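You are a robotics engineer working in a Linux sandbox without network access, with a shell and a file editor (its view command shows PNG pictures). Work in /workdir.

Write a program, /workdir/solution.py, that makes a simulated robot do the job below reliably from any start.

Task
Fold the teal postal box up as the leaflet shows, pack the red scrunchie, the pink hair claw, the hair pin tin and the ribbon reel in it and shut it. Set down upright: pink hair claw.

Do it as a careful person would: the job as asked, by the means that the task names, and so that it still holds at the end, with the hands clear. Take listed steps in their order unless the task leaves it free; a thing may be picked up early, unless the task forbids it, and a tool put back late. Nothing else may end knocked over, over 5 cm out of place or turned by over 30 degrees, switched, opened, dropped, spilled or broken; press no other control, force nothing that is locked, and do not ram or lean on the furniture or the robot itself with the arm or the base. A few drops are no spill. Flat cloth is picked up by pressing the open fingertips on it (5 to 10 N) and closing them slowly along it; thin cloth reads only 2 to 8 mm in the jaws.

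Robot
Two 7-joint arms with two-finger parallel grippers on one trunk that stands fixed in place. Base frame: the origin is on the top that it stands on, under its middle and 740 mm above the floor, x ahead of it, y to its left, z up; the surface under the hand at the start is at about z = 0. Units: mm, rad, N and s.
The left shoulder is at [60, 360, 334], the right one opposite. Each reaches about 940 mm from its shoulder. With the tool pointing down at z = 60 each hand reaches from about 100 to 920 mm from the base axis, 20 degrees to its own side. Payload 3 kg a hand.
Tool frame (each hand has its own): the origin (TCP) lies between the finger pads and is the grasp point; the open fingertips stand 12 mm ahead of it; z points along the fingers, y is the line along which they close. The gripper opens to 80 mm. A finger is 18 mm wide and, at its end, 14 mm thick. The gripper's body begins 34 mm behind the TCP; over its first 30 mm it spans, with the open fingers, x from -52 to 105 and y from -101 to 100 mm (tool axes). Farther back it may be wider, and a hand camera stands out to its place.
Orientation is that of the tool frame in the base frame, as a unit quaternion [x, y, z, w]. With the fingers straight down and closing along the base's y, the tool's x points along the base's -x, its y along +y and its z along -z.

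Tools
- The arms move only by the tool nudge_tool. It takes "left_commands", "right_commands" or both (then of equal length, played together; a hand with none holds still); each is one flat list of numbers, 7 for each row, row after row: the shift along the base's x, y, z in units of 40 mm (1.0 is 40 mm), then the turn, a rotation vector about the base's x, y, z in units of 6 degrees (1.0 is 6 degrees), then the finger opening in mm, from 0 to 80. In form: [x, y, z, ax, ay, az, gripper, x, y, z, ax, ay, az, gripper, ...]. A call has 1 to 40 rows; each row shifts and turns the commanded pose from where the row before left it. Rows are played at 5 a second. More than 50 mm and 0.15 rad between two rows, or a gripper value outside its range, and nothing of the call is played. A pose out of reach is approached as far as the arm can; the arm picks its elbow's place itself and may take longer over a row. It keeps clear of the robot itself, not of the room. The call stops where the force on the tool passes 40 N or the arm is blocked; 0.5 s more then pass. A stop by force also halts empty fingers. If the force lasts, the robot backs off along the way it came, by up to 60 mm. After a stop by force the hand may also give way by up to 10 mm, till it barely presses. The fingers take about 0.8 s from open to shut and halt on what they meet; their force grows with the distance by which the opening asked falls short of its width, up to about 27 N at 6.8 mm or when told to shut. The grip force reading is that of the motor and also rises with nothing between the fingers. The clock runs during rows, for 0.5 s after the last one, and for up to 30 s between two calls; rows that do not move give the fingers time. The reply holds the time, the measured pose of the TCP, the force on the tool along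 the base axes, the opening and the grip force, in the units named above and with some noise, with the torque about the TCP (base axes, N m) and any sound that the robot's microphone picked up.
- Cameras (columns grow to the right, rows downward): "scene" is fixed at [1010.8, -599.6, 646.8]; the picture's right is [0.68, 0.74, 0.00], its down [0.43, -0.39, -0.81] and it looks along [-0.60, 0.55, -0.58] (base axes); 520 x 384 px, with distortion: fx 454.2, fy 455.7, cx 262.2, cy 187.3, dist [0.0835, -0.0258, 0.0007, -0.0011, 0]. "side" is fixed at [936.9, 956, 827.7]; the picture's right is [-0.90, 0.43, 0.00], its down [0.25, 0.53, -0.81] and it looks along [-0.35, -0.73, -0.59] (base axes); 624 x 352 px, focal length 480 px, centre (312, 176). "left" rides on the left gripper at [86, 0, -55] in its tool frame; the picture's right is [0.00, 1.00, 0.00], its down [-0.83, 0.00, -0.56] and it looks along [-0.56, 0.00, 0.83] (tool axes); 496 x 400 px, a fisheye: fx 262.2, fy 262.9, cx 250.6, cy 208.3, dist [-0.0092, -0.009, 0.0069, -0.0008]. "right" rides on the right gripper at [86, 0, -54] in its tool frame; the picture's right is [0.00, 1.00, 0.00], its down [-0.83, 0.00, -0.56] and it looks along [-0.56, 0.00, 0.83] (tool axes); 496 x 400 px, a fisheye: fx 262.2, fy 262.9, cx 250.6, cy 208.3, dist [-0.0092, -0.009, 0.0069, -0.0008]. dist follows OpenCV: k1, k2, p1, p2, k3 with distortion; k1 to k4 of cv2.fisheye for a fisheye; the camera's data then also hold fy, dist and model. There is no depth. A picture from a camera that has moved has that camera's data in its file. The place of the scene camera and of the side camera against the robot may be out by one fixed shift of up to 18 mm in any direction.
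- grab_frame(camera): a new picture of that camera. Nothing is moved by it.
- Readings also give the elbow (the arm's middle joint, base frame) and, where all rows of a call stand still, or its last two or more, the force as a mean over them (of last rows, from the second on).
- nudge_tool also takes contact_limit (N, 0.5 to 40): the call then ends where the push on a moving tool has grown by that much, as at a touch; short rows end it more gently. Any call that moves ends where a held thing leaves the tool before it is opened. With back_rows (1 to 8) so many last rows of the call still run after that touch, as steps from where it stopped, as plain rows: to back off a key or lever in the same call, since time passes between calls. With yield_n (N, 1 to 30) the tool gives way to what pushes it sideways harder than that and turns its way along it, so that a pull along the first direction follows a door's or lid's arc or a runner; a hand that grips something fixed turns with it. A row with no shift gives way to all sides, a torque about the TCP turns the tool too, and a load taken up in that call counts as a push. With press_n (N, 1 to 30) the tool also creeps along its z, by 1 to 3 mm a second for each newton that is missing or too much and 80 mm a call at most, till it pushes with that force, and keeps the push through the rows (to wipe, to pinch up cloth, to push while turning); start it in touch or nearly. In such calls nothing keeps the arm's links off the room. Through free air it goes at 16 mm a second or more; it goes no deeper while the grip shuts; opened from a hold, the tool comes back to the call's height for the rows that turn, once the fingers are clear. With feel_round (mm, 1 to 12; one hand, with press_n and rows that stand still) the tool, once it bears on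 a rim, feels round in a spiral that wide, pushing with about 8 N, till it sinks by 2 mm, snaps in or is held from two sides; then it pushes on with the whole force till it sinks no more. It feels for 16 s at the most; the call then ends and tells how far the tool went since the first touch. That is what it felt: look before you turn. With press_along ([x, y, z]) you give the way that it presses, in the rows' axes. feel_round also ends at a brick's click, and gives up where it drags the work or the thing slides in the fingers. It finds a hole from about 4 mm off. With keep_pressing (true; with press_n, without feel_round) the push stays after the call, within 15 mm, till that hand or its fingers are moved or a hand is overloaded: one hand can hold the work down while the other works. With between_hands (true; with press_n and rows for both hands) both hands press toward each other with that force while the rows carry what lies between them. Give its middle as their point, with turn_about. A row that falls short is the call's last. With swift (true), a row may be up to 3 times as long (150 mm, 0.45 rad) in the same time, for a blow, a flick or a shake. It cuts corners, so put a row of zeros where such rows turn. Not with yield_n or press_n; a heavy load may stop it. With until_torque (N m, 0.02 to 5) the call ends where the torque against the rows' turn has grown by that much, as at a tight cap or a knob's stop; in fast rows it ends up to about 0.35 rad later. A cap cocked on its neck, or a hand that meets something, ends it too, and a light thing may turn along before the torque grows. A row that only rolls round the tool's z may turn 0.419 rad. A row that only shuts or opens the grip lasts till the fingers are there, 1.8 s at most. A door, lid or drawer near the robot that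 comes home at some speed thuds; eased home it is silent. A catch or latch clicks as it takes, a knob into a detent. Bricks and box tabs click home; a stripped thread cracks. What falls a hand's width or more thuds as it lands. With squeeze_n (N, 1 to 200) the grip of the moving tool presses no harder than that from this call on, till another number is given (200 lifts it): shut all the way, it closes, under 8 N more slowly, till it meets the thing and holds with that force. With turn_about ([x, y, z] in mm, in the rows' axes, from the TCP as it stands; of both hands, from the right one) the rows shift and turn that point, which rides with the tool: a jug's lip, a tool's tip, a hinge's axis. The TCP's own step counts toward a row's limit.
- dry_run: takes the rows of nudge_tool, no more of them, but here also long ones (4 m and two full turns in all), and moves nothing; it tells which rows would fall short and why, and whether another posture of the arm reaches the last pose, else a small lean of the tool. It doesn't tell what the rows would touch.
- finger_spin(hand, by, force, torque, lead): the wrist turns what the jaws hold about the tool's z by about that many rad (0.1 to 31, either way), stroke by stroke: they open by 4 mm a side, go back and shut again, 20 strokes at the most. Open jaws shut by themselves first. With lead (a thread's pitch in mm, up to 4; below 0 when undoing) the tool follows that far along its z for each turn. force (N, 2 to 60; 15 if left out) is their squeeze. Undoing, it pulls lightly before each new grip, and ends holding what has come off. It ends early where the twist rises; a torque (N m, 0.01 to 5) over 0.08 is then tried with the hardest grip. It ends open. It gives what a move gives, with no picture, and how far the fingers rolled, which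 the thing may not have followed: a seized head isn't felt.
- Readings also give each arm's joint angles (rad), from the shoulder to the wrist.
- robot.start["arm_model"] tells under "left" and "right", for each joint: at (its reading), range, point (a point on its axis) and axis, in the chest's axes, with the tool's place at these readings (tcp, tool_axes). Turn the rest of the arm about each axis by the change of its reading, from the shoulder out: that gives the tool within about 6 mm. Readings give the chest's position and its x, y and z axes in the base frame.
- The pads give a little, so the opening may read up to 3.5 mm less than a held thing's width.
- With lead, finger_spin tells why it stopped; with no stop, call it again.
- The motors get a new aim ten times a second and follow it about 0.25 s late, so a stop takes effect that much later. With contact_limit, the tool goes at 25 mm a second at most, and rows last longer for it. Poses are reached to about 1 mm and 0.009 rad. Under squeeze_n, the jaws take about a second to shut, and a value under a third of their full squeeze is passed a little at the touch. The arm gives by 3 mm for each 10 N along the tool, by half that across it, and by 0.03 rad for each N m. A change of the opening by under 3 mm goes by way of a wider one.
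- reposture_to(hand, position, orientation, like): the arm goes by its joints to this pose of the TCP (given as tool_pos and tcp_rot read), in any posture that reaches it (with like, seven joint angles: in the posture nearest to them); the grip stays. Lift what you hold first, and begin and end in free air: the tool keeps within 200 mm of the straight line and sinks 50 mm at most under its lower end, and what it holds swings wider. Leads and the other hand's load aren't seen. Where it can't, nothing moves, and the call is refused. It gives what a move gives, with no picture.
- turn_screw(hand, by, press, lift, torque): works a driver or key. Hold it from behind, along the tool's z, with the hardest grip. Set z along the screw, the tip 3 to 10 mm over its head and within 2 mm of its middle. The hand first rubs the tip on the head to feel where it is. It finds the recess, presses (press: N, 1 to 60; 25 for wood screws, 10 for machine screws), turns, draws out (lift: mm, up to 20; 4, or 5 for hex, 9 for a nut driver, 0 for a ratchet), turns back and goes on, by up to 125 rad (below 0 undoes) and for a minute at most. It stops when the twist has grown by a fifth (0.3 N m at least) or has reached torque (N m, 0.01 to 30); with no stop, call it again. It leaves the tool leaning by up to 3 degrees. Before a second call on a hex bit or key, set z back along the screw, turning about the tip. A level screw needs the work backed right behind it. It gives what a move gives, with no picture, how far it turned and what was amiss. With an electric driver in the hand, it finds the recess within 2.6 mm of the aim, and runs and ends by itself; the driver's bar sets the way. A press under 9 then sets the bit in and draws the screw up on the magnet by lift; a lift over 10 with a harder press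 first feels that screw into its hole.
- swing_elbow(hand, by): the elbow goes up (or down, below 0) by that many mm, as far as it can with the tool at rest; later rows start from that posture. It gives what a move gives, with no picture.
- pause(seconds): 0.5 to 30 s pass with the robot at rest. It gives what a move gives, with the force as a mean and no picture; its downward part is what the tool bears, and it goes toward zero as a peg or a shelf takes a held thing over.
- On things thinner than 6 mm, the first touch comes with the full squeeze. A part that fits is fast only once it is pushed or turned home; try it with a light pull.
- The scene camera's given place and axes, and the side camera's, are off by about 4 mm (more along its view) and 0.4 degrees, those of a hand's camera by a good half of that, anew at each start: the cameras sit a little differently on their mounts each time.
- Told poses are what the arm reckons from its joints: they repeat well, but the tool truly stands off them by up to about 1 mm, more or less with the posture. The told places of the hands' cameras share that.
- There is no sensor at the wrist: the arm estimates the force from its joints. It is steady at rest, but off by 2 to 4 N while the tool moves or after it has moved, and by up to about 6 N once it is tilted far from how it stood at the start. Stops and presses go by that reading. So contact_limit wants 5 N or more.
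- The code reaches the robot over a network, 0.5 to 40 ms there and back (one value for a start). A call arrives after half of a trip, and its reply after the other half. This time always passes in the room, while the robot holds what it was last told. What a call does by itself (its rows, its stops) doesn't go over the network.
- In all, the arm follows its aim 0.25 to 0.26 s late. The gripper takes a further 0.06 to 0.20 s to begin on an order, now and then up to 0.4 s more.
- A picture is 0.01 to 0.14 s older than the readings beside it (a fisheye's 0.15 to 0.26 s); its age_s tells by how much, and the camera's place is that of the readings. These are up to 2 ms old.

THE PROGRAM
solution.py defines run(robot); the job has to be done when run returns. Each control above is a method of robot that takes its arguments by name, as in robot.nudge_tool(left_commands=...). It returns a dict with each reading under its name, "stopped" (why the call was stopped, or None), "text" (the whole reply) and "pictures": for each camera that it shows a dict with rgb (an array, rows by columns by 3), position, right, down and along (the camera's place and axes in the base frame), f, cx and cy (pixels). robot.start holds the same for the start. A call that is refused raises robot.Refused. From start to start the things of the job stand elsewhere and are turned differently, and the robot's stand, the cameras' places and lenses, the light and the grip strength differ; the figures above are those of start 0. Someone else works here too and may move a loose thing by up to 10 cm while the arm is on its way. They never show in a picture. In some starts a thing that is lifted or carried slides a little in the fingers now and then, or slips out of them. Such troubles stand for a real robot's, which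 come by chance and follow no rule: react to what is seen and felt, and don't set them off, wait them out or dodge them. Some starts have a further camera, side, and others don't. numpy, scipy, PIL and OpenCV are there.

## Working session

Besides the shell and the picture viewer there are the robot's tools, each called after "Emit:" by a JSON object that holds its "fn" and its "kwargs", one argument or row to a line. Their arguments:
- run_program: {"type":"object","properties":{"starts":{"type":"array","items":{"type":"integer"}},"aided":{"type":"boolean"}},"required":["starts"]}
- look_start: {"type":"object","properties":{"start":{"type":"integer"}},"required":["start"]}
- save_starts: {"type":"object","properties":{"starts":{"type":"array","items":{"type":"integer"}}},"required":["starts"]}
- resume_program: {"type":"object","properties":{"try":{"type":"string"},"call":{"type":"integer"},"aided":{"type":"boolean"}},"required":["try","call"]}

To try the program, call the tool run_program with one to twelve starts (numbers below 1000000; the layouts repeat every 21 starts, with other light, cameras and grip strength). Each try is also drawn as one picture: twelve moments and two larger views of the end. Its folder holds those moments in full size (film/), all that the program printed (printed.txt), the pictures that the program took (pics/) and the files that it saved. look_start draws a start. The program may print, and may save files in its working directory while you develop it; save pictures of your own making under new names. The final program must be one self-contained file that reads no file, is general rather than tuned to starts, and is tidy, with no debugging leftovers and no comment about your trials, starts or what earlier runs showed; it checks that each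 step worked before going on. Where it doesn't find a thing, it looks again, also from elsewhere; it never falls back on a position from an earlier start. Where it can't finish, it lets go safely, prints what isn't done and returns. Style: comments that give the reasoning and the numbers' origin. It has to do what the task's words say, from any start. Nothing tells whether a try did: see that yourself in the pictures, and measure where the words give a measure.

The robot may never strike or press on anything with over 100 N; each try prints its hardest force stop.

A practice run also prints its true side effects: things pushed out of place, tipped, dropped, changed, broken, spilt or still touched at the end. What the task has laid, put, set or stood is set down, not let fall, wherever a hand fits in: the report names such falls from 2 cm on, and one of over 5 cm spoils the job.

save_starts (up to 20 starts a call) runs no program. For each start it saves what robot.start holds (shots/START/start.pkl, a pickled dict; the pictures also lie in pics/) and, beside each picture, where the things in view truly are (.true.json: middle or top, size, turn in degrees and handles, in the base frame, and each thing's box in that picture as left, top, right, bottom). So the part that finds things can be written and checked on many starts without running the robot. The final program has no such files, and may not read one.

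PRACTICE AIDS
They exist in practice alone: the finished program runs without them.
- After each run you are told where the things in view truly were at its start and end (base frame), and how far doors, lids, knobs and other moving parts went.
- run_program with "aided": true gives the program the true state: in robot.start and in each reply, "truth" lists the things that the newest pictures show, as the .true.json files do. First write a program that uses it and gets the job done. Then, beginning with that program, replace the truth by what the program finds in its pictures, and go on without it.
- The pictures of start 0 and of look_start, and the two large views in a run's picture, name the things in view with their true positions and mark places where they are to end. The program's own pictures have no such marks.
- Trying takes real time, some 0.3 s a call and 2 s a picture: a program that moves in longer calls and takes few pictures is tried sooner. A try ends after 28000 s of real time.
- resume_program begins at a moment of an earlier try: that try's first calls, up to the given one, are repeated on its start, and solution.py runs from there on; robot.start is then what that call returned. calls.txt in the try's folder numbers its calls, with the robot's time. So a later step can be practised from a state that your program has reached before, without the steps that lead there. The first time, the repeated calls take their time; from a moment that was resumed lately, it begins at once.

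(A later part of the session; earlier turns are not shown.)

Emit:
{"fn": "run_program", "kwargs": {
  "starts": [51,54,6,61,100,101,102,103,104,105,106,107],
  "aided": true
}}

```text
start 51: the program ran to its end; ended at 810 s after 384 calls; force stops 1, the hardest at 40 N; side effects: none; picture: runs/100_start51/film.png
truly, at the start (base frame, mm): teal postal box middle [480.0, 69.0, 2.0], turned -8.0 degrees; red scrunchie middle [498.0, -255.0, 14.0], its own corners [[520.0, -272.0, 14.0], [518.0, -236.0, 13.0], [474.0, -237.0, 13.0], [475.0, -271.0, 14.0]], 72% lying open; teal postal box inside top [480.0, 70.0, 3.0], turned -8.0 degrees; pink hair claw middle [496.0, -337.0, 19.0], turned 89.0 degrees; hair pin tin middle [406.0, -335.0, 14.0], turned 89.0 degrees; ribbon reel middle [408.0, -253.0, 15.0], turned 89.0 degrees; order tray middle [452.0, -295.0, 6.0], turned 89.0 degrees; teal postal box right side middle [595.0, 53.0, 2.0], turned to 0.0 degrees (shut 90.0, open 0.0); teal postal box right back ear middle [611.0, 172.0, 2.0], turned to 0.0 degrees (shut 90.0, open 0.0); teal postal box right front ear middle [578.0, -69.0, 2.0], turned to -0.0 degrees (shut 90.0, open 0.0); teal postal box back wall middle [496.0, 189.0, 2.0], turned to -0.0 degrees (shut 90.0, open 0.0); teal postal box front wall middle [463.0, -52.0, 2.0], turned to -0.0 degrees (shut 90.0, open 0.0); teal postal box wall top middle [460.0, -79.0, 2.0], turned to -0.0 degrees (shut 90.0, open 0.0); teal postal box right lid wing middle [618.0, 292.0, 2.0], turned to 0.0 degrees (shut 90.0, open 0.0); teal postal box inner wall middle [456.0, -106.0, 2.0], turned to 0.0 degrees (shut 90.0, open 0.0); teal postal box left side middle [365.0, 84.0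, 2.0], turned to 0.0 degrees (shut 90.0, open 0.0)
truly, at the end (base frame, mm): teal postal box middle [526.0, -47.0, 2.0], turned -2.0 degrees; red scrunchie middle [560.0, -92.0, 12.0], its own corners [[582.0, -76.0, 13.0], [547.0, -68.0, 12.0], [537.0, -110.0, 12.0], [570.0, -119.0, 12.0]], 73% lying open; teal postal box inside top [526.0, -45.0, 3.0], turned -2.0 degrees; pink hair claw middle [490.0, -88.0, 18.0], turned 42.0 degrees; hair pin tin middle [489.0, -13.0, 13.0], turned 172.0 degrees; ribbon reel middle [564.0, -15.0, 14.0], turned 71.0 degrees; teal postal box lid middle [526.0, -40.0, 49.0], turned to 93.1 degrees (shut 90.0, open 0.0); teal postal box wall top middle [522.0, -141.0, 51.0], turned to 85.2 degrees (shut 90.0, open 0.0); teal postal box left lid wing middle [441.0, -40.0, 29.0], turned to 95.8 degrees (shut 90.0, open 0.0); teal postal box lid flap middle [522.0, -132.0, 27.0], turned to 86.7 degrees (shut 90.0, open 0.0); teal postal box right lid wing middle [612.0, -47.0, 29.0], turned to 92.2 degrees (shut 90.0, open 0.0); teal postal box inner wall middle [522.0, -137.0, 27.0], turned to 93.9 degrees (shut 90.0, open 0.0); teal postal box left side middle [434.0, -43.0, 26.0], turned to 89.6 degrees (shut 90.0, open 0.0); teal postal box front wall middle [522.0, -144.0, 26.0], turned to 89.4 degrees (shut 90.0, open 0.0); teal postal box right side middle [617.0, -51.0, 26.0], turned to 89.6 degrees (shut 90.0, open 0.0); teal postal box back wall middle [530.0, 50.0, 26.0], turned to 88.0 degrees (shut 90.0, open 0.0)
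truly, parts that move: teal postal box right side turns from 90 (shut) to 0 (open) degrees: 0 at the start, 0 to 142.3 on the way, 89.6 at the end; teal postal box right back ear turns from 90 (shut) to 0 (open) degrees: 0 at the start, -17.3 to 161.8 on the way, 93.5 at the end; teal postal box right front ear turns from 90 (shut) to 0 (open) degrees: -0 at the start, -17.3 to 147.1 on the way, 89.6 at the end; teal postal box back wall turns from 90 (shut) to 0 (open) degrees: -0 at the start, -0.8 to 88 on the way, 88 at the end; teal postal box front wall turns from 90 (shut) to 0 (open) degrees: -0 at the start, -0.1 to 90.6 on the way, 89.4 at the end; teal postal box wall top turns from 90 (shut) to 0 (open) degrees: -0 at the start, -0.3 to 88.1 on the way, 85.2 at the end; teal postal box right lid wing turns from 90 (shut) to 0 (open) degrees: 0 at the start, 0 to 154.9 on the way, 92.2 at the end; teal postal box inner wall turns from 90 (shut) to 0 (open) degrees: 0 at the start, 0 to 126.6 on the way, 93.9 at the end

start 54: the program ran to its end; ended at 840 s after 390 calls; force stops 0; side effects: none; picture: runs/100_start54/film.png
truly, at the start (base frame, mm): teal postal box middle [430.0, 73.0, 2.0], turned -6.0 degrees; red scrunchie middle [459.0, -235.0, 14.0], its own corners [[484.0, -248.0, 14.0], [476.0, -213.0, 13.0], [433.0, -222.0, 13.0], [439.0, -255.0, 14.0]], 71% lying open; teal postal box inside top [430.0, 74.0, 3.0], turned -6.0 degrees; pink hair claw middle [471.0, -316.0, 19.0], turned 98.0 degrees; hair pin tin middle [382.0, -330.0, 14.0], turned 98.0 degrees; ribbon reel middle [370.0, -248.0, 15.0], turned 98.0 degrees; teal postal box right front ear middle [531.0, -62.0, 2.0], turned to -0.0 degrees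 (shut 90.0, open 0.0); teal postal box right side middle [545.0, 60.0, 2.0], turned to 0.0 degrees (shut 90.0, open 0.0); teal postal box front wall middle [416.0, -48.0, 2.0], turned to -0.0 degrees (shut 90.0, open 0.0); teal postal box wall top middle [413.0, -76.0, 2.0], turned to -0.0 degrees (shut 90.0, open 0.0); teal postal box inner wall middle [410.0, -103.0, 2.0], turned to 0.0 degrees (shut 90.0, open 0.0); teal postal box right back ear middle [559.0, 180.0, 2.0], turned to 0.0 degrees (shut 90.0, open 0.0); order tray middle [420.0, -282.0, 6.0], turned 98.0 degrees; teal postal box back wall middle [444.0, 193.0, 2.0], turned to -0.0 degrees (shut 90.0, open 0.0); teal postal box left front ear middle [301.0, -36.0, 2.0], turned to -0.0 degrees (shut 90.0, open 0.0); teal postal box left side middle [314.0, 86.0, 2.0], turned to 0.0 degrees (shut 90.0, open 0.0)
truly, at the end (base frame, mm): teal postal box middle [514.0, -31.0, 2.0], turned -5.0 degrees; red scrunchie middle [547.0, -78.0, 12.0], its own corners [[570.0, -62.0, 13.0], [534.0, -53.0, 12.0], [523.0, -95.0, 12.0], [556.0, -105.0, 12.0]], 72% lying open; teal postal box inside top [514.0, -30.0, 3.0], turned -5.0 degrees; pink hair claw middle [474.0, -68.0, 18.0], turned 40.0 degrees; hair pin tin middle [481.0, 2.0, 13.0], turned 179.0 degrees; ribbon reel middle [553.0, -1.0, 14.0], turned 55.0 degrees; teal postal box lid middle [515.0, -25.0, 47.0], turned to 93.9 degrees (shut 90.0, open 0.0); teal postal box wall top middle [507.0, -125.0, 51.0], turned to 85.5 degrees (shut 90.0, open 0.0); teal postal box left lid wing middle [429.0, -20.0, 28.0], turned to 93.3 degrees (shut 90.0, open 0.0); teal postal box right lid wing middle [601.0, -35.0, 28.0], turned to 92.0 degrees (shut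 90.0, open 0.0); teal postal box inner wall middle [507.0, -121.0, 27.0], turned to 93.6 degrees (shut 90.0, open 0.0); teal postal box lid flap middle [507.0, -117.0, 24.0], turned to 85.9 degrees (shut 90.0, open 0.0); teal postal box left side middle [423.0, -24.0, 26.0], turned to 89.6 degrees (shut 90.0, open 0.0); teal postal box front wall middle [506.0, -128.0, 26.0], turned to 89.4 degrees (shut 90.0, open 0.0); teal postal box right side middle [605.0, -39.0, 26.0], turned to 90.1 degrees (shut 90.0, open 0.0); teal postal box back wall middle [522.0, 66.0, 26.0], turned to 88.1 degrees (shut 90.0, open 0.0)
truly, parts that move: teal postal box right front ear turns from 90 (shut) to 0 (open) degrees: -0 at the start, -13.1 to 147.4 on the way, 89.6 at the end; teal postal box right side turns from 90 (shut) to 0 (open) degrees: 0 at the start, 0 to 140.8 on the way, 90.1 at the end; teal postal box front wall turns from 90 (shut) to 0 (open) degrees: -0 at the start, -0.1 to 90.6 on the way, 89.4 at the end; teal postal box wall top turns from 90 (shut) to 0 (open) degrees: -0 at the start, -0.3 to 88 on the way, 85.5 at the end; teal postal box inner wall turns from 90 (shut) to 0 (open) degrees: 0 at the start, 0 to 124.4 on the way, 93.6 at the end; teal postal box right back ear turns from 90 (shut) to 0 (open) degrees: 0 at the start, -13 to 160.9 on the way, 92.6 at the end; teal postal box back wall turns from 90 (shut) to 0 (open) degrees: -0 at the start, -0.7 to 88.1 on the way, 88.1 at the end; teal postal box left front ear turns from 90 (shut) to 0 (open) degrees: -0 at the start, -0.6 to 147.3 on the way, 89.6 at the end

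start 6: the program ran to its end; ended at 891 s after 460 calls; force stops 0; side effects: none; picture: runs/100_start6/film.png
truly, at the start (base frame, mm): teal postal box middle [65.0, -174.0, 2.0], turned -175.0 degrees; red scrunchie middle [98.0, 132.0, 14.0], its own corners [[76.0, 148.0, 14.0], [79.0, 112.0, 13.0], [122.0, 114.0, 13.0], [121.0, 148.0, 14.0]], 72% lying open; teal postal box inside top [66.0, -176.0, 3.0], turned -175.0 degrees; pink hair claw middle [98.0, 214.0, 19.0], turned -90.0 degrees; hair pin tin middle [188.0, 214.0, 14.0], turned -90.0 degrees; ribbon reel middle [188.0, 132.0, 15.0], turned -90.0 degrees; box leaflet middle [408.0, -185.0, 133.0], turned -81.0 degrees
truly, at the end (base frame, mm): teal postal box middle [485.0, 30.0, 2.0], turned 180.0 degrees; red scrunchie middle [447.0, -7.0, 12.0], its own corners [[465.0, 15.0, 13.0], [428.0, 13.0, 13.0], [428.0, -30.0, 12.0], [462.0, -30.0, 13.0]], 71% lying open; teal postal box inside top [485.0, 28.0, 3.0], turned 180.0 degrees; pink hair claw middle [154.0, 141.0, 19.0], turned -91.0 degrees; hair pin tin middle [519.0, 66.0, 13.0], turned -174.0 degrees; ribbon reel middle [522.0, -2.0, 14.0], turned -29.0 degrees; order tray middle [138.0, 174.0, 6.0], turned -89.0 degrees; box leaflet middle [496.0, 502.0, 133.0], turned 0.0 degrees; teal postal box right front ear middle [423.0, 123.0, 26.0], turned to 89.6 degrees (shut 90.0, open 0.0); teal postal box right side middle [394.0, 30.0, 26.0], turned to 90.8 degrees (shut 90.0, open 0.0); teal postal box wall top middle [485.0, 124.0, 51.0], turned to 90.0 degrees (shut 90.0, open 0.0); teal postal box front wall middle [485.0, 127.0, 26.0], turned to 89.4 degrees (shut 90.0, open 0.0); teal postal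 box inner wall middle [485.0, 120.0, 26.0], turned to 89.2 degrees (shut 90.0, open 0.0)
truly, parts that move: teal postal box left side turns from 90 (shut) to 0 (open) degrees: 0 at the start, -0.1 to 141.6 on the way, 89.9 at the end; teal postal box left back ear turns from 90 (shut) to 0 (open) degrees: 0 at the start, -14.6 to 161.5 on the way, 93.4 at the end; teal postal box left front ear turns from 90 (shut) to 0 (open) degrees: -0 at the start, -14.6 to 147.6 on the way, 89.6 at the end; teal postal box left lid wing turns from 90 (shut) to 0 (open) degrees: 0 at the start, 0 to 155.3 on the way, 92.5 at the end; teal postal box back wall turns from 90 (shut) to 0 (open) degrees: -0 at the start, -1.5 to 40.8 on the way, 40.7 at the end; teal postal box front wall turns from 90 (shut) to 0 (open) degrees: -0 at the start, -1.3 to 90.6 on the way, 89.4 at the end; teal postal box wall top turns from 90 (shut) to 0 (open) degrees: -0 at the start, -0.3 to 97.9 on the way, 90 at the end; teal postal box inner wall turns from 90 (shut) to 0 (open) degrees: 0 at the start, 0 to 110.9 on the way, 89.2 at the end
packing the ribbon reel: it slipped out
packing the pink hair claw: the fingers closed on nothing
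packing the pink hair claw: the arm can: row 1 (row 1: the arm would meet the other arm; short by 24.0 mm and 0.0 rad)
packing the pink hair claw: the arm can: row 1 (row 1: the arm would meet the other arm; short by 24.0 mm and 0.0 rad)
packing the pink hair claw: the arm can: row 1 (row 1: the arm would meet the other arm; short by 24.0 mm and 0.0 rad)
packing the pink hair claw: the arm can: row 1 (row 1: the arm would meet the other arm; short by 24.0 mm and 0.0 rad)
packing the pink hair claw: the arm can: row 1 (row 1: the arm would meet the other arm; short by 24.0 mm and 0.0 rad)
packing the pink hair claw: the arm can: row 1 (row 1: the arm would meet the other arm; short by 24.0 mm and 0.0 rad)
packing the pink hair claw: the arm can: row 1 (row 1: the arm would meet the other arm; short by 24.0 mm and 0.0 rad)
FAILED packing the pink hair claw did not work

start 61: the program ran to its end; ended at 700 s after 333 calls; force stops 2, the hardest at 40 N; side effects: none; picture: runs/100_start61/film.png
truly, at the start (base frame, mm): teal postal box middle [490.0, -102.0, 2.0], turned 48.0 degrees; red scrunchie middle [670.0, -343.0, 14.0], its own corners [[698.0, -348.0, 14.0], [678.0, -317.0, 13.0], [641.0, -339.0, 13.0], [657.0, -369.0, 14.0]], 73% lying open; teal postal box inside top [489.0, -101.0, 3.0], turned 48.0 degrees; pink hair claw middle [708.0, -416.0, 19.0], turned 118.0 degrees; hair pin tin middle [628.0, -458.0, 14.0], turned 118.0 degrees; ribbon reel middle [590.0, -385.0, 15.0], turned 118.0 degrees; teal postal box right side middle [567.0, -16.0, 2.0], turned to 0.0 degrees (shut 90.0, open 0.0); teal postal box front wall middle [580.0, -183.0, 2.0], turned to -0.0 degrees (shut 90.0, open 0.0); teal postal box right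 front ear middle [658.0, -98.0, 2.0], turned to -0.0 degrees (shut 90.0, open 0.0); teal postal box wall top middle [601.0, -202.0, 2.0], turned to -0.0 degrees (shut 90.0, open 0.0); teal postal box inner wall middle [621.0, -220.0, 2.0], turned to 0.0 degrees (shut 90.0, open 0.0); teal postal box left side middle [412.0, -189.0, 2.0], turned to 0.0 degrees (shut 90.0, open 0.0); teal postal box back wall middle [400.0, -21.0, 2.0], turned to -0.0 degrees (shut 90.0, open 0.0); teal postal box right back ear middle [477.0, 65.0, 2.0], turned to 0.0 degrees (shut 90.0, open 0.0); teal postal box left front ear middle [504.0, -270.0, 2.0], turned to -0.0 degrees (shut 90.0, open 0.0); teal postal box left back ear middle [323.0, -108.0, 2.0], turned to 0.0 degrees (shut 90.0, open 0.0)
truly, at the end (base frame, mm): teal postal box middle [473.0, -75.0, 2.0], turned 50.0 degrees; red scrunchie middle [670.0, -343.0, 14.0], its own corners [[698.0, -348.0, 14.0], [678.0, -317.0, 13.0], [641.0, -339.0, 13.0], [657.0, -369.0, 14.0]], 73% lying open; teal postal box inside top [471.0, -74.0, 3.0], turned 50.0 degrees; pink hair claw middle [708.0, -416.0, 19.0], turned 118.0 degrees; hair pin tin middle [628.0, -458.0, 14.0], turned 118.0 degrees; ribbon reel middle [590.0, -385.0, 15.0], turned 118.0 degrees; teal postal box inner wall middle [557.0, -146.0, 65.0], turned to 20.8 degrees (shut 90.0, open 0.0); teal postal box left back ear middle [357.0, -67.0, 29.0], turned to 88.3 degrees (shut 90.0, open 0.0); teal postal box right back ear middle [443.0, 37.0, 29.0], turned to 86.4 degrees (shut 90.0, open 0.0); teal postal box back wall middle [380.0, 2.0, 2.0], turned to -0.0 degrees (shut 90.0, open 0.0); teal postal box right front ear middle [589.0, -87.0, 29.0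], turned to 82.0 degrees (shut 90.0, open 0.0); teal postal box wall top middle [570.0, -156.0, 43.0], turned to 56.6 degrees (shut 90.0, open 0.0); teal postal box front wall middle [559.0, -147.0, 21.0], turned to 51.3 degrees (shut 90.0, open 0.0); teal postal box right side middle [533.0, -3.0, 26.0], turned to 83.3 degrees (shut 90.0, open 0.0); teal postal box left side middle [412.0, -148.0, 26.0], turned to 82.8 degrees (shut 90.0, open 0.0); teal postal box left front ear middle [505.0, -188.0, 29.0], turned to 81.6 degrees (shut 90.0, open 0.0)
truly, parts that move: teal postal box right side turns from 90 (shut) to 0 (open) degrees: 0 at the start, 0 to 140 on the way, 83.3 at the end; teal postal box front wall turns from 90 (shut) to 0 (open) degrees: -0 at the start, -4.7 to 90.8 on the way, 51.3 at the end; teal postal box right front ear turns from 90 (shut) to 0 (open) degrees: -0 at the start, -0.3 to 147.8 on the way, 82 at the end; teal postal box wall top turns from 90 (shut) to 0 (open) degrees: -0 at the start, -0.2 to 98.6 on the way, 56.6 at the end; teal postal box inner wall turns from 90 (shut) to 0 (open) degrees: 0 at the start, -0.1 to 43.7 on the way, 20.8 at the end; teal postal box left side turns from 90 (shut) to 0 (open) degrees: 0 at the start, 0 to 139.1 on the way, 82.8 at the end; teal postal box back wall turns from 90 (shut) to 0 (open) degrees: -0 at the start, -0.7 to 1 on the way, -0 at the end; teal postal box right back ear turns from 90 (shut) to 0 (open) degrees: 0 at the start, -11.3 to 145.9 on the way, 86.4 at the end
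rolling the front wall: the board has slid away
rolling the front wall: the arm can: row 1 (row 1: the arm would meet the other arm; short by 20.0 mm and 0.0 rad)
rolling the front wall: the arm can: row 1 (row 1: the arm would meet the other arm; short by 20.0 mm and 0.0 rad)
rolling the front wall: the arm can: row 2 (row 2: the arm would meet the other arm; short by 9.0 mm and 0.0 rad)
rolling the front wall: the arm can: row 2 (row 2: the arm would meet the other arm; short by 8.0 mm and 0.0 rad)
rolling the front wall: the arm can: row 2 (row 2: the arm would meet the other arm; short by 9.0 mm and 0.0 rad)
rolling the front wall: the arm can: row 2 (row 2: the arm would meet the other arm; short by 8.0 mm and 0.0 rad)
rolling the front wall: the arm can: row 2 (row 2: the arm would meet the other arm; short by 23.0 mm and 0.0 rad)
FAILED rolling the front wall did not work

start 100: the program ran to its end; ended at 904 s after 465 calls; force stops 2, the hardest at 40 N; side effects: none; picture: runs/100_start100/film.png
truly, at the start (base frame, mm): teal postal box middle [52.0, -193.0, 2.0], turned 178.0 degrees; red scrunchie middle [56.0, 104.0, 14.0], its own corners [[34.0, 121.0, 14.0], [36.0, 85.0, 13.0], [80.0, 87.0, 13.0], [79.0, 120.0, 14.0]], 71% lying open; teal postal box inside top [52.0, -195.0, 3.0], turned 178.0 degrees; pink hair claw middle [57.0, 186.0, 19.0], turned -91.0 degrees; hair pin tin middle [147.0, 185.0, 14.0], turned -91.0 degrees; ribbon reel middle [146.0, 103.0, 15.0], turned -91.0 degrees; box leaflet middle [390.0, -84.0, 133.0], turned -106.0 degrees
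truly, at the end (base frame, mm): teal postal box middle [430.0, 22.0, 2.0], turned 179.0 degrees; red scrunchie middle [391.0, -14.0, 12.0], its own corners [[406.0, 9.0, 13.0], [370.0, 5.0, 13.0], [374.0, -39.0, 12.0], [408.0, -36.0, 13.0]], 72% lying open; teal postal box inside top [430.0, 21.0, 3.0], turned 179.0 degrees; pink hair claw middle [125.0, 193.0, 19.0], turned -91.0 degrees; hair pin tin middle [466.0, 58.0, 13.0], turned -178.0 degrees; ribbon reel middle [466.0, -10.0, 14.0], turned -75.0 degrees; order tray middle [102.0, 145.0, 6.0], turned -91.0 degrees; box leaflet middle [442.0, 441.0, 133.0], turned 0.0 degrees; teal postal box right front ear middle [369.0, 116.0, 25.0], turned to 89.6 degrees (shut 90.0, open 0.0); teal postal box right side middle [339.0, 23.0, 26.0], turned to 91.3 degrees (shut 90.0, open 0.0); teal postal box wall top middle [430.0, 116.0, 51.0], turned to 90.2 degrees (shut 90.0, open 0.0); teal postal box front wall middle [430.0, 119.0, 26.0], turned to 89.4 degrees (shut 90.0, open 0.0); teal postal box inner wall middle [430.0, 112.0, 26.0], turned to 89.0 degrees (shut 90.0, open 0.0); teal postal box right back ear middle [365.0, -68.0, 25.0], turned to 93.7 degrees (shut 90.0, open 0.0)
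truly, parts that move: teal postal box left front ear turns from 90 (shut) to 0 (open) degrees: -0 at the start, -10.7 to 147.1 on the way, 89.6 at the end; teal postal box left side turns from 90 (shut) to 0 (open) degrees: 0 at the start, -0.2 to 139.7 on the way, 89.4 at the end; teal postal box left back ear turns from 90 (shut) to 0 (open) degrees: 0 at the start, -10.7 to 163.4 on the way, 94.4 at the end; teal postal box back wall turns from 90 (shut) to 0 (open) degrees: -0 at the start, -0.7 to 40.4 on the way, 40.4 at the end; teal postal box front wall turns from 90 (shut) to 0 (open) degrees: -0 at the start, -1.4 to 90.6 on the way, 89.4 at the end; teal postal box wall top turns from 90 (shut) to 0 (open) degrees: -0 at the start, -0.2 to 98.4 on the way, 90.2 at the end; teal postal box inner wall turns from 90 (shut) to 0 (open) degrees: 0 at the start, 0 to 106.8 on the way, 89 at the end; teal postal box right side turns from 90 (shut) to 0 (open) degrees: 0 at the start, 0 to 140 on the way, 91.3 at the end
raising the far side: the board has slid away
packing the pink hair claw: stopped in row 9 (right hand): the arm was blocked (arm near the robot's body); the commanded pose is now the measured one
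packing the pink hair claw: the arm can: row 1 (row 1: the arm would meet the other arm; short by 31.0 mm and 0.0 rad)
packing the pink hair claw: the arm can: row 1 (row 1: the arm would meet the other arm; short by 32.0 mm and 0.0 rad)
packing the pink hair claw: the arm can: row 1 (row 1: the arm would meet the other arm; short by 32.0 mm and 0.0 rad)
packing the pink hair claw: the arm can: row 1 (row 1: the arm would meet the other arm; short by 32.0 mm and 0.0 rad)
packing the pink hair claw: the arm can: row 1 (row 1: the arm would meet the other arm; short by 32.0 mm and 0.0 rad)
packing the pink hair claw: the arm can: row 1 (row 1: the arm would meet the other arm; short by 32.0 mm and 0.0 rad)
packing the pink hair claw: the arm can: row 1 (row 1: the arm would meet the other arm; short by 32.0 mm and 0.0 rad)
FAILED packing the pink hair claw did not work

start 101: the program ran to its end; ended at 825 s after 392 calls; force stops 3, the hardest at 40 N; side effects: none; picture: runs/100_start101/film.png
truly, at the start (base frame, mm): teal postal box middle [461.0, 63.0, 2.0], turned -10.0 degrees; red scrunchie middle [471.0, -235.0, 14.0], its own corners [[494.0, -251.0, 14.0], [489.0, -215.0, 13.0], [446.0, -219.0, 13.0], [448.0, -253.0, 14.0]], 72% lying open; teal postal box inside top [461.0, 65.0, 3.0], turned -10.0 degrees; pink hair claw middle [474.0, -317.0, 19.0], turned 93.0 degrees; hair pin tin middle [384.0, -322.0, 14.0], turned 93.0 degrees; ribbon reel middle [381.0, -240.0, 15.0], turned 93.0 degrees; teal postal box right side middle [575.0, 43.0, 2.0], turned to 0.0 degrees (shut 90.0, open 0.0); teal postal box right front ear middle [553.0, -78.0, 2.0], turned to -0.0 degrees (shut 90.0, open 0.0); teal postal box front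 wall middle [439.0, -56.0, 2.0], turned to -0.0 degrees (shut 90.0, open 0.0); teal postal box wall top middle [435.0, -84.0, 2.0], turned to -0.0 degrees (shut 90.0, open 0.0); teal postal box inner wall middle [430.0, -111.0, 2.0], turned to 0.0 degrees (shut 90.0, open 0.0); teal postal box right back ear middle [596.0, 161.0, 2.0], turned to 0.0 degrees (shut 90.0, open 0.0); teal postal box back wall middle [482.0, 183.0, 2.0], turned to -0.0 degrees (shut 90.0, open 0.0); teal postal box left side middle [347.0, 84.0, 2.0], turned to 0.0 degrees (shut 90.0, open 0.0); order tray middle [428.0, -279.0, 6.0], turned 93.0 degrees; teal postal box left front ear middle [325.0, -37.0, 2.0], turned to -0.0 degrees (shut 90.0, open 0.0)
truly, at the end (base frame, mm): teal postal box middle [539.0, -5.0, 2.0], turned 6.0 degrees; red scrunchie middle [578.0, -44.0, 12.0], its own corners [[597.0, -25.0, 13.0], [561.0, -21.0, 12.0], [557.0, -65.0, 12.0], [591.0, -70.0, 12.0]], 71% lying open; teal postal box inside top [539.0, -3.0, 3.0], turned 6.0 degrees; pink hair claw middle [508.0, -48.0, 18.0], turned 51.0 degrees; hair pin tin middle [499.0, 26.0, 13.0], turned -177.0 degrees; ribbon reel middle [572.0, 34.0, 14.0], turned 82.0 degrees; teal postal box lid middle [538.0, 2.0, 47.0], turned to 94.1 degrees (shut 90.0, open 0.0); teal postal box wall top middle [548.0, -98.0, 51.0], turned to 90.4 degrees (shut 90.0, open 0.0); teal postal box left lid wing middle [453.0, -9.0, 28.0], turned to 94.4 degrees (shut 90.0, open 0.0); teal postal box right lid wing middle [624.0, 8.0, 28.0], turned to 92.3 degrees (shut 90.0, open 0.0); teal postal box inner wall middle [548.0, -94.0, 26.0], turned to 88.8 degrees (shut 90.0, open 0.0); teal postal box lid flap middle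 [547.0, -90.0, 24.0], turned to 85.7 degrees (shut 90.0, open 0.0); teal postal box left side middle [448.0, -14.0, 26.0], turned to 91.1 degrees (shut 90.0, open 0.0); teal postal box right side middle [630.0, 4.0, 26.0], turned to 90.3 degrees (shut 90.0, open 0.0); teal postal box front wall middle [548.0, -101.0, 26.0], turned to 89.4 degrees (shut 90.0, open 0.0); teal postal box back wall middle [529.0, 92.0, 26.0], turned to 87.9 degrees (shut 90.0, open 0.0)
truly, parts that move: teal postal box right side turns from 90 (shut) to 0 (open) degrees: 0 at the start, 0 to 141.6 on the way, 90.3 at the end; teal postal box right front ear turns from 90 (shut) to 0 (open) degrees: -0 at the start, -14.6 to 147.3 on the way, 89.6 at the end; teal postal box front wall turns from 90 (shut) to 0 (open) degrees: -0 at the start, -0.6 to 90.6 on the way, 89.4 at the end; teal postal box wall top turns from 90 (shut) to 0 (open) degrees: -0 at the start, -0.3 to 97.4 on the way, 90.4 at the end; teal postal box inner wall turns from 90 (shut) to 0 (open) degrees: 0 at the start, 0 to 106.9 on the way, 88.8 at the end; teal postal box right back ear turns from 90 (shut) to 0 (open) degrees: 0 at the start, -14.6 to 162.1 on the way, 92.9 at the end; teal postal box back wall turns from 90 (shut) to 0 (open) degrees: -0 at the start, -0.7 to 87.9 on the way, 87.9 at the end; teal postal box left side turns from 90 (shut) to 0 (open) degrees: 0 at the start, 0 to 139.3 on the way, 91.1 at the end

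start 102: the program ran to its end; ended at 1045 s after 495 calls; force stops 0; side effects: none; picture: runs/100_start102/film.png
truly, at the start (base frame, mm): teal postal box middle [173.0, -123.0, 2.0], turned 172.0 degrees; red scrunchie middle [102.0, 130.0, 14.0], its own corners [[78.0, 144.0, 14.0], [85.0, 108.0, 13.0], [128.0, 115.0, 13.0], [123.0, 149.0, 14.0]], 70% lying open; teal postal box inside top [173.0, -125.0, 3.0], turned 172.0 degrees; pink hair claw middle [94.0, 212.0, 19.0], turned -84.0 degrees; hair pin tin middle [184.0, 221.0, 14.0], turned -84.0 degrees; ribbon reel middle [192.0, 139.0, 15.0], turned -84.0 degrees; box leaflet middle [519.0, -66.0, 133.0], turned -72.0 degrees; teal postal box left front ear middle [305.0, -18.0, 2.0], turned to -0.0 degrees (shut 90.0, open 0.0); teal postal box left side middle [289.0, -139.0, 2.0], turned to 0.0 degrees (shut 90.0, open 0.0)
truly, at the end (base frame, mm): teal postal box middle [218.0, -50.0, 2.0], turned -180.0 degrees; red scrunchie middle [177.0, -85.0, 12.0], its own corners [[193.0, -62.0, 13.0], [157.0, -66.0, 13.0], [160.0, -110.0, 12.0], [194.0, -107.0, 13.0]], 72% lying open; teal postal box inside top [218.0, -51.0, 3.0], turned -180.0 degrees; pink hair claw middle [182.0, -10.0, 18.0], turned -46.0 degrees; hair pin tin middle [250.0, -13.0, 13.0], turned -166.0 degrees; ribbon reel middle [254.0, -85.0, 14.0], turned -68.0 degrees; box leaflet middle [518.0, -64.0, 133.0], turned -73.0 degrees
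truly, parts that move: teal postal box left front ear turns from 90 (shut) to 0 (open) degrees: -0 at the start, -18.2 to 147.2 on the way, 89.6 at the end; teal postal box left side turns from 90 (shut) to 0 (open) degrees: 0 at the start, -0.1 to 142.6 on the way, 90.5 at the end; teal postal box left back ear turns from 90 (shut) to 0 (open) degrees: 0 at the start, -18.2 to 161.7 on the way, 90 at the end; teal postal box back wall turns from 90 (shut) to 0 (open) degrees: -0 at the start, -0.7 to 87.6 on the way, 87.6 at the end; teal postal box front wall turns from 90 (shut) to 0 (open) degrees: -0 at the start, -0.1 to 90.6 on the way, 89.4 at the end; teal postal box wall top turns from 90 (shut) to 0 (open) degrees: -0 at the start, -0.3 to 90.2 on the way, 89 at the end; teal postal box inner wall turns from 90 (shut) to 0 (open) degrees: 0 at the start, 0 to 108.2 on the way, 90.1 at the end; teal postal box right side turns from 90 (shut) to 0 (open) degrees: 0 at the start, 0 to 138.2 on the way, 89.6 at the end
packing the ribbon reel: stopped in row 9 (right hand): the force on the tool changed by as much as was asked; the commanded pose now lies on the row's line, as far along as the tool got

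start 103: the program ran to its end; ended at 873 s after 399 calls; force stops 0; side effects: none; picture: runs/100_start103/film.png
truly, at the start (base frame, mm): teal postal box middle [490.0, -102.0, 2.0], turned 48.0 degrees; red scrunchie middle [670.0, -343.0, 14.0], its own corners [[698.0, -348.0, 14.0], [678.0, -317.0, 13.0], [641.0, -339.0, 13.0], [657.0, -369.0, 14.0]], 73% lying open; teal postal box inside top [489.0, -101.0, 3.0], turned 48.0 degrees; pink hair claw middle [708.0, -416.0, 19.0], turned 118.0 degrees; hair pin tin middle [628.0, -458.0, 14.0], turned 118.0 degrees; ribbon reel middle [590.0, -385.0, 15.0], turned 118.0 degrees; teal postal box right side middle [567.0, -16.0, 2.0], turned to 0.0 degrees (shut 90.0, open 0.0); teal postal box right front ear middle [658.0, -98.0, 2.0], turned to -0.0 degrees (shut 90.0, open 0.0); teal postal box right back ear middle [477.0, 65.0, 2.0], turned to 0.0 degrees (shut 90.0, open 0.0); teal postal box front wall middle [580.0, -183.0, 2.0], turned to -0.0 degrees (shut 90.0, open 0.0); teal postal box back wall middle [400.0, -21.0, 2.0], turned to -0.0 degrees (shut 90.0, open 0.0); teal postal box wall top middle [601.0, -202.0, 2.0], turned to -0.0 degrees (shut 90.0, open 0.0); teal postal box inner wall middle [621.0, -220.0, 2.0], turned to 0.0 degrees (shut 90.0, open 0.0); teal postal box left side middle [412.0, -189.0, 2.0], turned to 0.0 degrees (shut 90.0, open 0.0); teal postal box right lid wing middle [382.0, 138.0, 2.0], turned to 0.0 degrees (shut 90.0, open 0.0); teal postal box left front ear middle [504.0, -270.0, 2.0], turned to -0.0 degrees (shut 90.0, open 0.0)
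truly, at the end (base frame, mm): teal postal box middle [528.0, -127.0, 2.0], turned 13.0 degrees; red scrunchie middle [573.0, -159.0, 12.0], its own corners [[585.0, -134.0, 13.0], [550.0, -143.0, 12.0], [561.0, -186.0, 12.0], [594.0, -178.0, 12.0]], 71% lying open; teal postal box inside top [527.0, -125.0, 3.0], turned 13.0 degrees; pink hair claw middle [500.0, -174.0, 18.0], turned 57.0 degrees; hair pin tin middle [485.0, -102.0, 13.0], turned -135.0 degrees; ribbon reel middle [558.0, -87.0, 14.0], turned 94.0 degrees; teal postal box lid middle [526.0, -121.0, 48.0], turned to 93.7 degrees (shut 90.0, open 0.0); teal postal box wall top middle [548.0, -218.0, 51.0], turned to 82.2 degrees (shut 90.0, open 0.0); teal postal box right lid wing middle [611.0, -104.0, 29.0], turned to 92.7 degrees (shut 90.0, open 0.0); teal postal box left lid wing middle [444.0, -142.0, 29.0], turned to 94.6 degrees (shut 90.0, open 0.0); teal postal box inner wall middle [547.0, -215.0, 27.0], turned to 96.9 degrees (shut 90.0, open 0.0); teal postal box right side middle [617.0, -107.0, 26.0], turned to 89.7 degrees (shut 90.0, open 0.0); teal postal box front wall middle [549.0, -222.0, 26.0], turned to 89.5 degrees (shut 90.0, open 0.0); teal postal box left side middle [439.0, -147.0, 26.0], turned to 90.1 degrees (shut 90.0, open 0.0); teal postal box back wall middle [506.0, -32.0, 26.0], turned to 87.9 degrees (shut 90.0, open 0.0); order tray middle [649.0, -401.0, 6.0], turned 118.0 degrees
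truly, parts that move: teal postal box right side turns from 90 (shut) to 0 (open) degrees: 0 at the start, 0 to 138.5 on the way, 89.7 at the end; teal postal box right front ear turns from 90 (shut) to 0 (open) degrees: -0 at the start, -0.4 to 147.2 on the way, 89.6 at the end; teal postal box right back ear turns from 90 (shut) to 0 (open) degrees: 0 at the start, -8.2 to 161.5 on the way, 92.9 at the end; teal postal box front wall turns from 90 (shut) to 0 (open) degrees: -0 at the start, -3 to 90.7 on the way, 89.5 at the end; teal postal box back wall turns from 90 (shut) to 0 (open) degrees: -0 at the start, -0.5 to 87.9 on the way, 87.9 at the end; teal postal box wall top turns from 90 (shut) to 0 (open) degrees: -0 at the start, -0.2 to 86.8 on the way, 82.2 at the end; teal postal box inner wall turns from 90 (shut) to 0 (open) degrees: 0 at the start, 0 to 126.3 on the way, 96.9 at the end; teal postal box left side turns from 90 (shut) to 0 (open) degrees: 0 at the start, 0 to 137.4 on the way, 90.1 at the end

start 104: the program ran to its end; ended at 997 s after 473 calls; force stops 2, the hardest at 40 N; side effects: none; picture: runs/100_start104/film.png
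truly, at the start (base frame, mm): teal postal box middle [117.0, -178.0, 2.0], turned 164.0 degrees; red scrunchie middle [104.0, 136.0, 14.0], its own corners [[83.0, 155.0, 14.0], [82.0, 118.0, 13.0], [125.0, 115.0, 13.0], [129.0, 149.0, 14.0]], 73% lying open; teal postal box inside top [117.0, -179.0, 3.0], turned 164.0 degrees; pink hair claw middle [114.0, 217.0, 19.0], turned -97.0 degrees; hair pin tin middle [203.0, 206.0, 14.0], turned -97.0 degrees; ribbon reel middle [193.0, 125.0, 15.0], turned -97.0 degrees; box leaflet middle [502.0, -61.0, 133.0], turned -97.0 degrees; teal postal box left front ear middle [262.0, -91.0, 2.0], turned to -0.0 degrees (shut 90.0, open 0.0)
truly, at the end (base frame, mm): teal postal box middle [228.0, -62.0, 2.0], turned 180.0 degrees; red scrunchie middle [188.0, -99.0, 12.0], its own corners [[205.0, -76.0, 13.0], [169.0, -79.0, 13.0], [171.0, -123.0, 12.0], [205.0, -121.0, 13.0]], 73% lying open; teal postal box inside top [228.0, -64.0, 3.0], turned 180.0 degrees; pink hair claw middle [191.0, -22.0, 18.0], turned -45.0 degrees; hair pin tin middle [263.0, -23.0, 13.0], turned -173.0 degrees; ribbon reel middle [264.0, -95.0, 14.0], turned -83.0 degrees; box leaflet middle [502.0, -62.0, 133.0], turned -98.0 degrees
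truly, parts that move: teal postal box left front ear turns from 90 (shut) to 0 (open) degrees: -0 at the start, -10.8 to 147.2 on the way, 89.6 at the end; teal postal box left side turns from 90 (shut) to 0 (open) degrees: 0 at the start, -0.1 to 139.7 on the way, 89.7 at the end; teal postal box left back ear turns from 90 (shut) to 0 (open) degrees: 0 at the start, -10.8 to 161.4 on the way, 92.1 at the end; teal postal box back wall turns from 90 (shut) to 0 (open) degrees: -0 at the start, -0.5 to 87.9 on the way, 87.8 at the end; teal postal box front wall turns from 90 (shut) to 0 (open) degrees: -0 at the start, -0 to 90.6 on the way, 89.4 at the end; teal postal box wall top turns from 90 (shut) to 0 (open) degrees: -0 at the start, -0.3 to 97.4 on the way, 89.2 at the end; teal postal box inner wall turns from 90 (shut) to 0 (open) degrees: 0 at the start, 0 to 110.9 on the way, 89.9 at the end; teal postal box left lid wing turns from 90 (shut) to 0 (open) degrees: 0 at the start, 0 to 158.1 on the way, 94.2 at the end
raising the far side: the board has slid away
raising the near side: stopped in row 4 (right hand): the force on the tool passed its limit at 40 N (the readings are from after the stop); the commanded pose is now the measured one

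start 105: the program ran to its end; ended at 992 s after 460 calls; force stops 2, the hardest at 40 N; side effects: none; picture: runs/100_start105/film.png
truly, at the start (base frame, mm): teal postal box middle [460.0, 44.0, 2.0], turned -23.0 degrees; red scrunchie middle [477.0, -258.0, 14.0], its own corners [[499.0, -275.0, 14.0], [497.0, -239.0, 13.0], [453.0, -241.0, 13.0], [454.0, -274.0, 14.0]], 71% lying open; teal postal box inside top [461.0, 46.0, 3.0], turned -23.0 degrees; pink hair claw middle [476.0, -340.0, 19.0], turned 90.0 degrees; hair pin tin middle [386.0, -340.0, 14.0], turned 90.0 degrees; ribbon reel middle [387.0, -258.0, 15.0], turned 90.0 degrees; teal postal box right side middle [567.0, -2.0, 2.0], turned to 0.0 degrees (shut 90.0, open 0.0); teal postal box right back ear middle [614.0, 109.0, 2.0], turned to 0.0 degrees (shut 90.0, open 0.0); order tray middle [431.0, -299.0, 6.0], turned 90.0 degrees; teal postal box right front ear middle [518.0, -114.0, 2.0], turned to -0.0 degrees (shut 90.0, open 0.0); teal postal box back wall middle [508.0, 156.0, 2.0], turned to -0.0 degrees (shut 90.0, open 0.0); teal postal box right lid wing middle [653.0, 223.0, 2.0], turned to 0.0 degrees (shut 90.0, open 0.0); teal postal box front wall middle [412.0, -67.0, 2.0], turned to -0.0 degrees (shut 90.0, open 0.0); teal postal box wall top middle [401.0, -93.0, 2.0], turned to -0.0 degrees (shut 90.0, open 0.0); teal postal box lid middle [554.0, 262.0, 2.0], turned to 0.0 degrees (shut 90.0, open 0.0); teal postal box inner wall middle [390.0, -118.0, 2.0], turned to 0.0 degrees (shut 90.0, open 0.0)
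truly, at the end (base frame, mm): teal postal box middle [522.0, -43.0, 2.0], turned 4.0 degrees; red scrunchie middle [563.0, -84.0, 12.0], its own corners [[583.0, -64.0, 13.0], [547.0, -61.0, 12.0], [542.0, -104.0, 12.0], [576.0, -109.0, 12.0]], 71% lying open; teal postal box inside top [522.0, -42.0, 3.0], turned 4.0 degrees; pink hair claw middle [490.0, -87.0, 18.0], turned 50.0 degrees; hair pin tin middle [485.0, -13.0, 13.0], turned 179.0 degrees; ribbon reel middle [555.0, -8.0, 14.0], turned 89.0 degrees; teal postal box lid middle [522.0, -37.0, 47.0], turned to 93.8 degrees (shut 90.0, open 0.0); teal postal box wall top middle [528.0, -137.0, 51.0], turned to 85.3 degrees (shut 90.0, open 0.0); teal postal box right lid wing middle [608.0, -34.0, 28.0], turned to 93.9 degrees (shut 90.0, open 0.0); teal postal box left lid wing middle [437.0, -45.0, 28.0], turned to 94.0 degrees (shut 90.0, open 0.0); teal postal box inner wall middle [528.0, -133.0, 27.0], turned to 93.9 degrees (shut 90.0, open 0.0); teal postal box lid flap middle [528.0, -129.0, 24.0], turned to 86.0 degrees (shut 90.0, open 0.0); teal postal box front wall middle [529.0, -140.0, 26.0], turned to 89.4 degrees (shut 90.0, open 0.0); teal postal box right side middle [614.0, -37.0, 26.0], turned to 89.6 degrees (shut 90.0, open 0.0); teal postal box left side middle [431.0, -49.0, 26.0], turned to 90.0 degrees (shut 90.0, open 0.0); teal postal box back wall middle [516.0, 54.0, 26.0], turned to 88.1 degrees (shut 90.0, open 0.0)
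truly, parts that move: teal postal box right side turns from 90 (shut) to 0 (open) degrees: 0 at the start, 0 to 141.4 on the way, 89.6 at the end; teal postal box right back ear turns from 90 (shut) to 0 (open) degrees: 0 at the start, -14.3 to 163.6 on the way, 93.1 at the end; teal postal box right front ear turns from 90 (shut) to 0 (open) degrees: -0 at the start, -14.3 to 147.2 on the way, 89.6 at the end; teal postal box back wall turns from 90 (shut) to 0 (open) degrees: -0 at the start, -0.8 to 88.1 on the way, 88.1 at the end; teal postal box right lid wing turns from 90 (shut) to 0 (open) degrees: 0 at the start, 0 to 157.5 on the way, 93.9 at the end; teal postal box front wall turns from 90 (shut) to 0 (open) degrees: -0 at the start, -0.2 to 90.6 on the way, 89.4 at the end; teal postal box wall top turns from 90 (shut) to 0 (open) degrees: -0 at the start, -0.3 to 88.1 on the way, 85.3 at the end; teal postal box lid turns from 90 (shut) to 0 (open) degrees: 0 at the start, -0.1 to 93.8 on the way, 93.8 at the end

start 106: the program ran to its end; ended at 880 s after 412 calls; force stops 1, the hardest at 40 N; side effects: none; picture: runs/100_start106/film.png
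truly, at the start (base frame, mm): teal postal box middle [465.0, 89.0, 2.0], turned -25.0 degrees; red scrunchie middle [494.0, -219.0, 14.0], its own corners [[517.0, -236.0, 14.0], [514.0, -199.0, 13.0], [471.0, -201.0, 13.0], [471.0, -235.0, 14.0]], 71% lying open; teal postal box inside top [466.0, 90.0, 3.0], turned -25.0 degrees; pink hair claw middle [494.0, -301.0, 19.0], turned 89.0 degrees; hair pin tin middle [404.0, -300.0, 14.0], turned 89.0 degrees; ribbon reel middle [404.0, -218.0, 15.0], turned 89.0 degrees; teal postal box right side middle [571.0, 40.0, 2.0], turned to 0.0 degrees (shut 90.0, open 0.0); teal postal box right back ear middle [621.0, 149.0, 2.0], turned to 0.0 degrees (shut 90.0, open 0.0); teal postal box right front ear middle [519.0, -71.0, 2.0], turned to -0.0 degrees (shut 90.0, open 0.0); teal postal box back wall middle [516.0, 199.0, 2.0], turned to -0.0 degrees (shut 90.0, open 0.0); order tray middle [449.0, -260.0, 6.0], turned 89.0 degrees; teal postal box right lid wing middle [663.0, 262.0, 2.0], turned to 0.0 degrees (shut 90.0, open 0.0); teal postal box front wall middle [414.0, -21.0, 2.0], turned to -0.0 degrees (shut 90.0, open 0.0); teal postal box lid middle [565.0, 304.0, 2.0], turned to 0.0 degrees (shut 90.0, open 0.0); teal postal box wall top middle [402.0, -47.0, 2.0], turned to -0.0 degrees (shut 90.0, open 0.0); teal postal box inner wall middle [391.0, -71.0, 2.0], turned to 0.0 degrees (shut 90.0, open 0.0)
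truly, at the end (base frame, mm): teal postal box middle [515.0, -9.0, 2.0], turned 2.0 degrees; red scrunchie middle [552.0, -50.0, 12.0], its own corners [[574.0, -35.0, 13.0], [539.0, -25.0, 12.0], [528.0, -68.0, 12.0], [560.0, -78.0, 12.0]], 72% lying open; teal postal box inside top [515.0, -8.0, 3.0], turned 2.0 degrees; pink hair claw middle [479.0, -51.0, 18.0], turned 45.0 degrees; hair pin tin middle [478.0, 24.0, 13.0], turned 176.0 degrees; ribbon reel middle [550.0, 28.0, 14.0], turned 86.0 degrees; teal postal box lid middle [515.0, -3.0, 47.0], turned to 94.1 degrees (shut 90.0, open 0.0); teal postal box wall top middle [518.0, -103.0, 51.0], turned to 84.9 degrees (shut 90.0, open 0.0); teal postal box left lid wing middle [430.0, -8.0, 28.0], turned to 93.5 degrees (shut 90.0, open 0.0); teal postal box right lid wing middle [601.0, -3.0, 28.0], turned to 92.3 degrees (shut 90.0, open 0.0); teal postal box inner wall middle [518.0, -99.0, 27.0], turned to 94.2 degrees (shut 90.0, open 0.0); teal postal box lid flap middle [518.0, -95.0, 24.0], turned to 85.7 degrees (shut 90.0, open 0.0); teal postal box left side middle [424.0, -12.0, 26.0], turned to 89.7 degrees (shut 90.0, open 0.0); teal postal box right side middle [607.0, -6.0, 26.0], turned to 90.3 degrees (shut 90.0, open 0.0); teal postal box front wall middle [519.0, -106.0, 26.0], turned to 89.4 degrees (shut 90.0, open 0.0); teal postal box back wall middle [512.0, 88.0, 26.0], turned to 87.9 degrees (shut 90.0, open 0.0)
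truly, parts that move: teal postal box right side turns from 90 (shut) to 0 (open) degrees: 0 at the start, 0 to 142.5 on the way, 90.3 at the end; teal postal box right back ear turns from 90 (shut) to 0 (open) degrees: 0 at the start, -17.9 to 160.5 on the way, 92.6 at the end; teal postal box right front ear turns from 90 (shut) to 0 (open) degrees: -0 at the start, -18 to 147.5 on the way, 89.6 at the end; teal postal box back wall turns from 90 (shut) to 0 (open) degrees: -0 at the start, -1.3 to 87.9 on the way, 87.9 at the end; teal postal box right lid wing turns from 90 (shut) to 0 (open) degrees: 0 at the start, 0 to 155.1 on the way, 92.3 at the end; teal postal box front wall turns from 90 (shut) to 0 (open) degrees: -0 at the start, -0.1 to 90.6 on the way, 89.4 at the end; teal postal box lid turns from 90 (shut) to 0 (open) degrees: 0 at the start, -1 to 94.1 on the way, 94.1 at the end; teal postal box wall top turns from 90 (shut) to 0 (open) degrees: -0 at the start, -0.3 to 88 on the way, 84.9 at the end

start 107: the program ran to its end; ended at 1030 s after 482 calls; force stops 2, the hardest at 40 N; side effects: none; picture: runs/100_start107/film.png
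truly, at the start (base frame, mm): teal postal box middle [70.0, -178.0, 2.0], turned 177.0 degrees; red scrunchie middle [102.0, 140.0, 14.0], its own corners [[78.0, 154.0, 14.0], [85.0, 118.0, 13.0], [128.0, 125.0, 13.0], [123.0, 159.0, 14.0]], 71% lying open; teal postal box inside top [70.0, -179.0, 3.0], turned 177.0 degrees; pink hair claw middle [93.0, 221.0, 19.0], turned -83.0 degrees; hair pin tin middle [182.0, 232.0, 14.0], turned -83.0 degrees; ribbon reel middle [192.0, 150.0, 15.0], turned -83.0 degrees; box leaflet middle [470.0, -99.0, 133.0], turned -98.0 degrees; left window handle middle [829.0, 185.0, 607.0], turned to 0.0 degrees (shut 0.0, open 90.0)
truly, at the end (base frame, mm): teal postal box middle [209.0, -41.0, 2.0], turned 180.0 degrees; red scrunchie middle [171.0, -77.0, 12.0], its own corners [[183.0, -51.0, 13.0], [148.0, -61.0, 13.0], [158.0, -103.0, 12.0], [191.0, -96.0, 13.0]], 72% lying open; teal postal box inside top [209.0, -43.0, 3.0], turned 180.0 degrees; pink hair claw middle [175.0, 0.0, 18.0], turned -46.0 degrees; hair pin tin middle [243.0, -3.0, 13.0], turned -168.0 degrees; ribbon reel middle [246.0, -72.0, 14.0], turned -78.0 degrees; box leaflet middle [468.0, -101.0, 133.0], turned -98.0 degrees
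truly, parts that move: left window handle turns from 0 (shut) to 90 (open) degrees: 0 at the start, 0 to 0 on the way, 0 at the end; teal postal box left front ear turns from 90 (shut) to 0 (open) degrees: -0 at the start, -19 to 146.9 on the way, 89.6 at the end; teal postal box left side turns from 90 (shut) to 0 (open) degrees: 0 at the start, -0.1 to 142.9 on the way, 89.7 at the end; teal postal box left back ear turns from 90 (shut) to 0 (open) degrees: 0 at the start, -18.9 to 160.7 on the way, 89.4 at the end; teal postal box back wall turns from 90 (shut) to 0 (open) degrees: -0 at the start, -0.7 to 87.8 on the way, 87.6 at the end; teal postal box front wall turns from 90 (shut) to 0 (open) degrees: -0 at the start, -0.1 to 90.6 on the way, 89.4 at the end; teal postal box wall top turns from 90 (shut) to 0 (open) degrees: -0 at the start, -0.3 to 95.1 on the way, 87.6 at the end; teal postal box inner wall turns from 90 (shut) to 0 (open) degrees: 0 at the start, 0 to 110.7 on the way, 91.5 at the end
moving the flat box into reach: stopped in row 5 (right hand): the force on the tool passed its limit at 40 N (the readings are from after the stop); the commanded pose is now the measured one
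```

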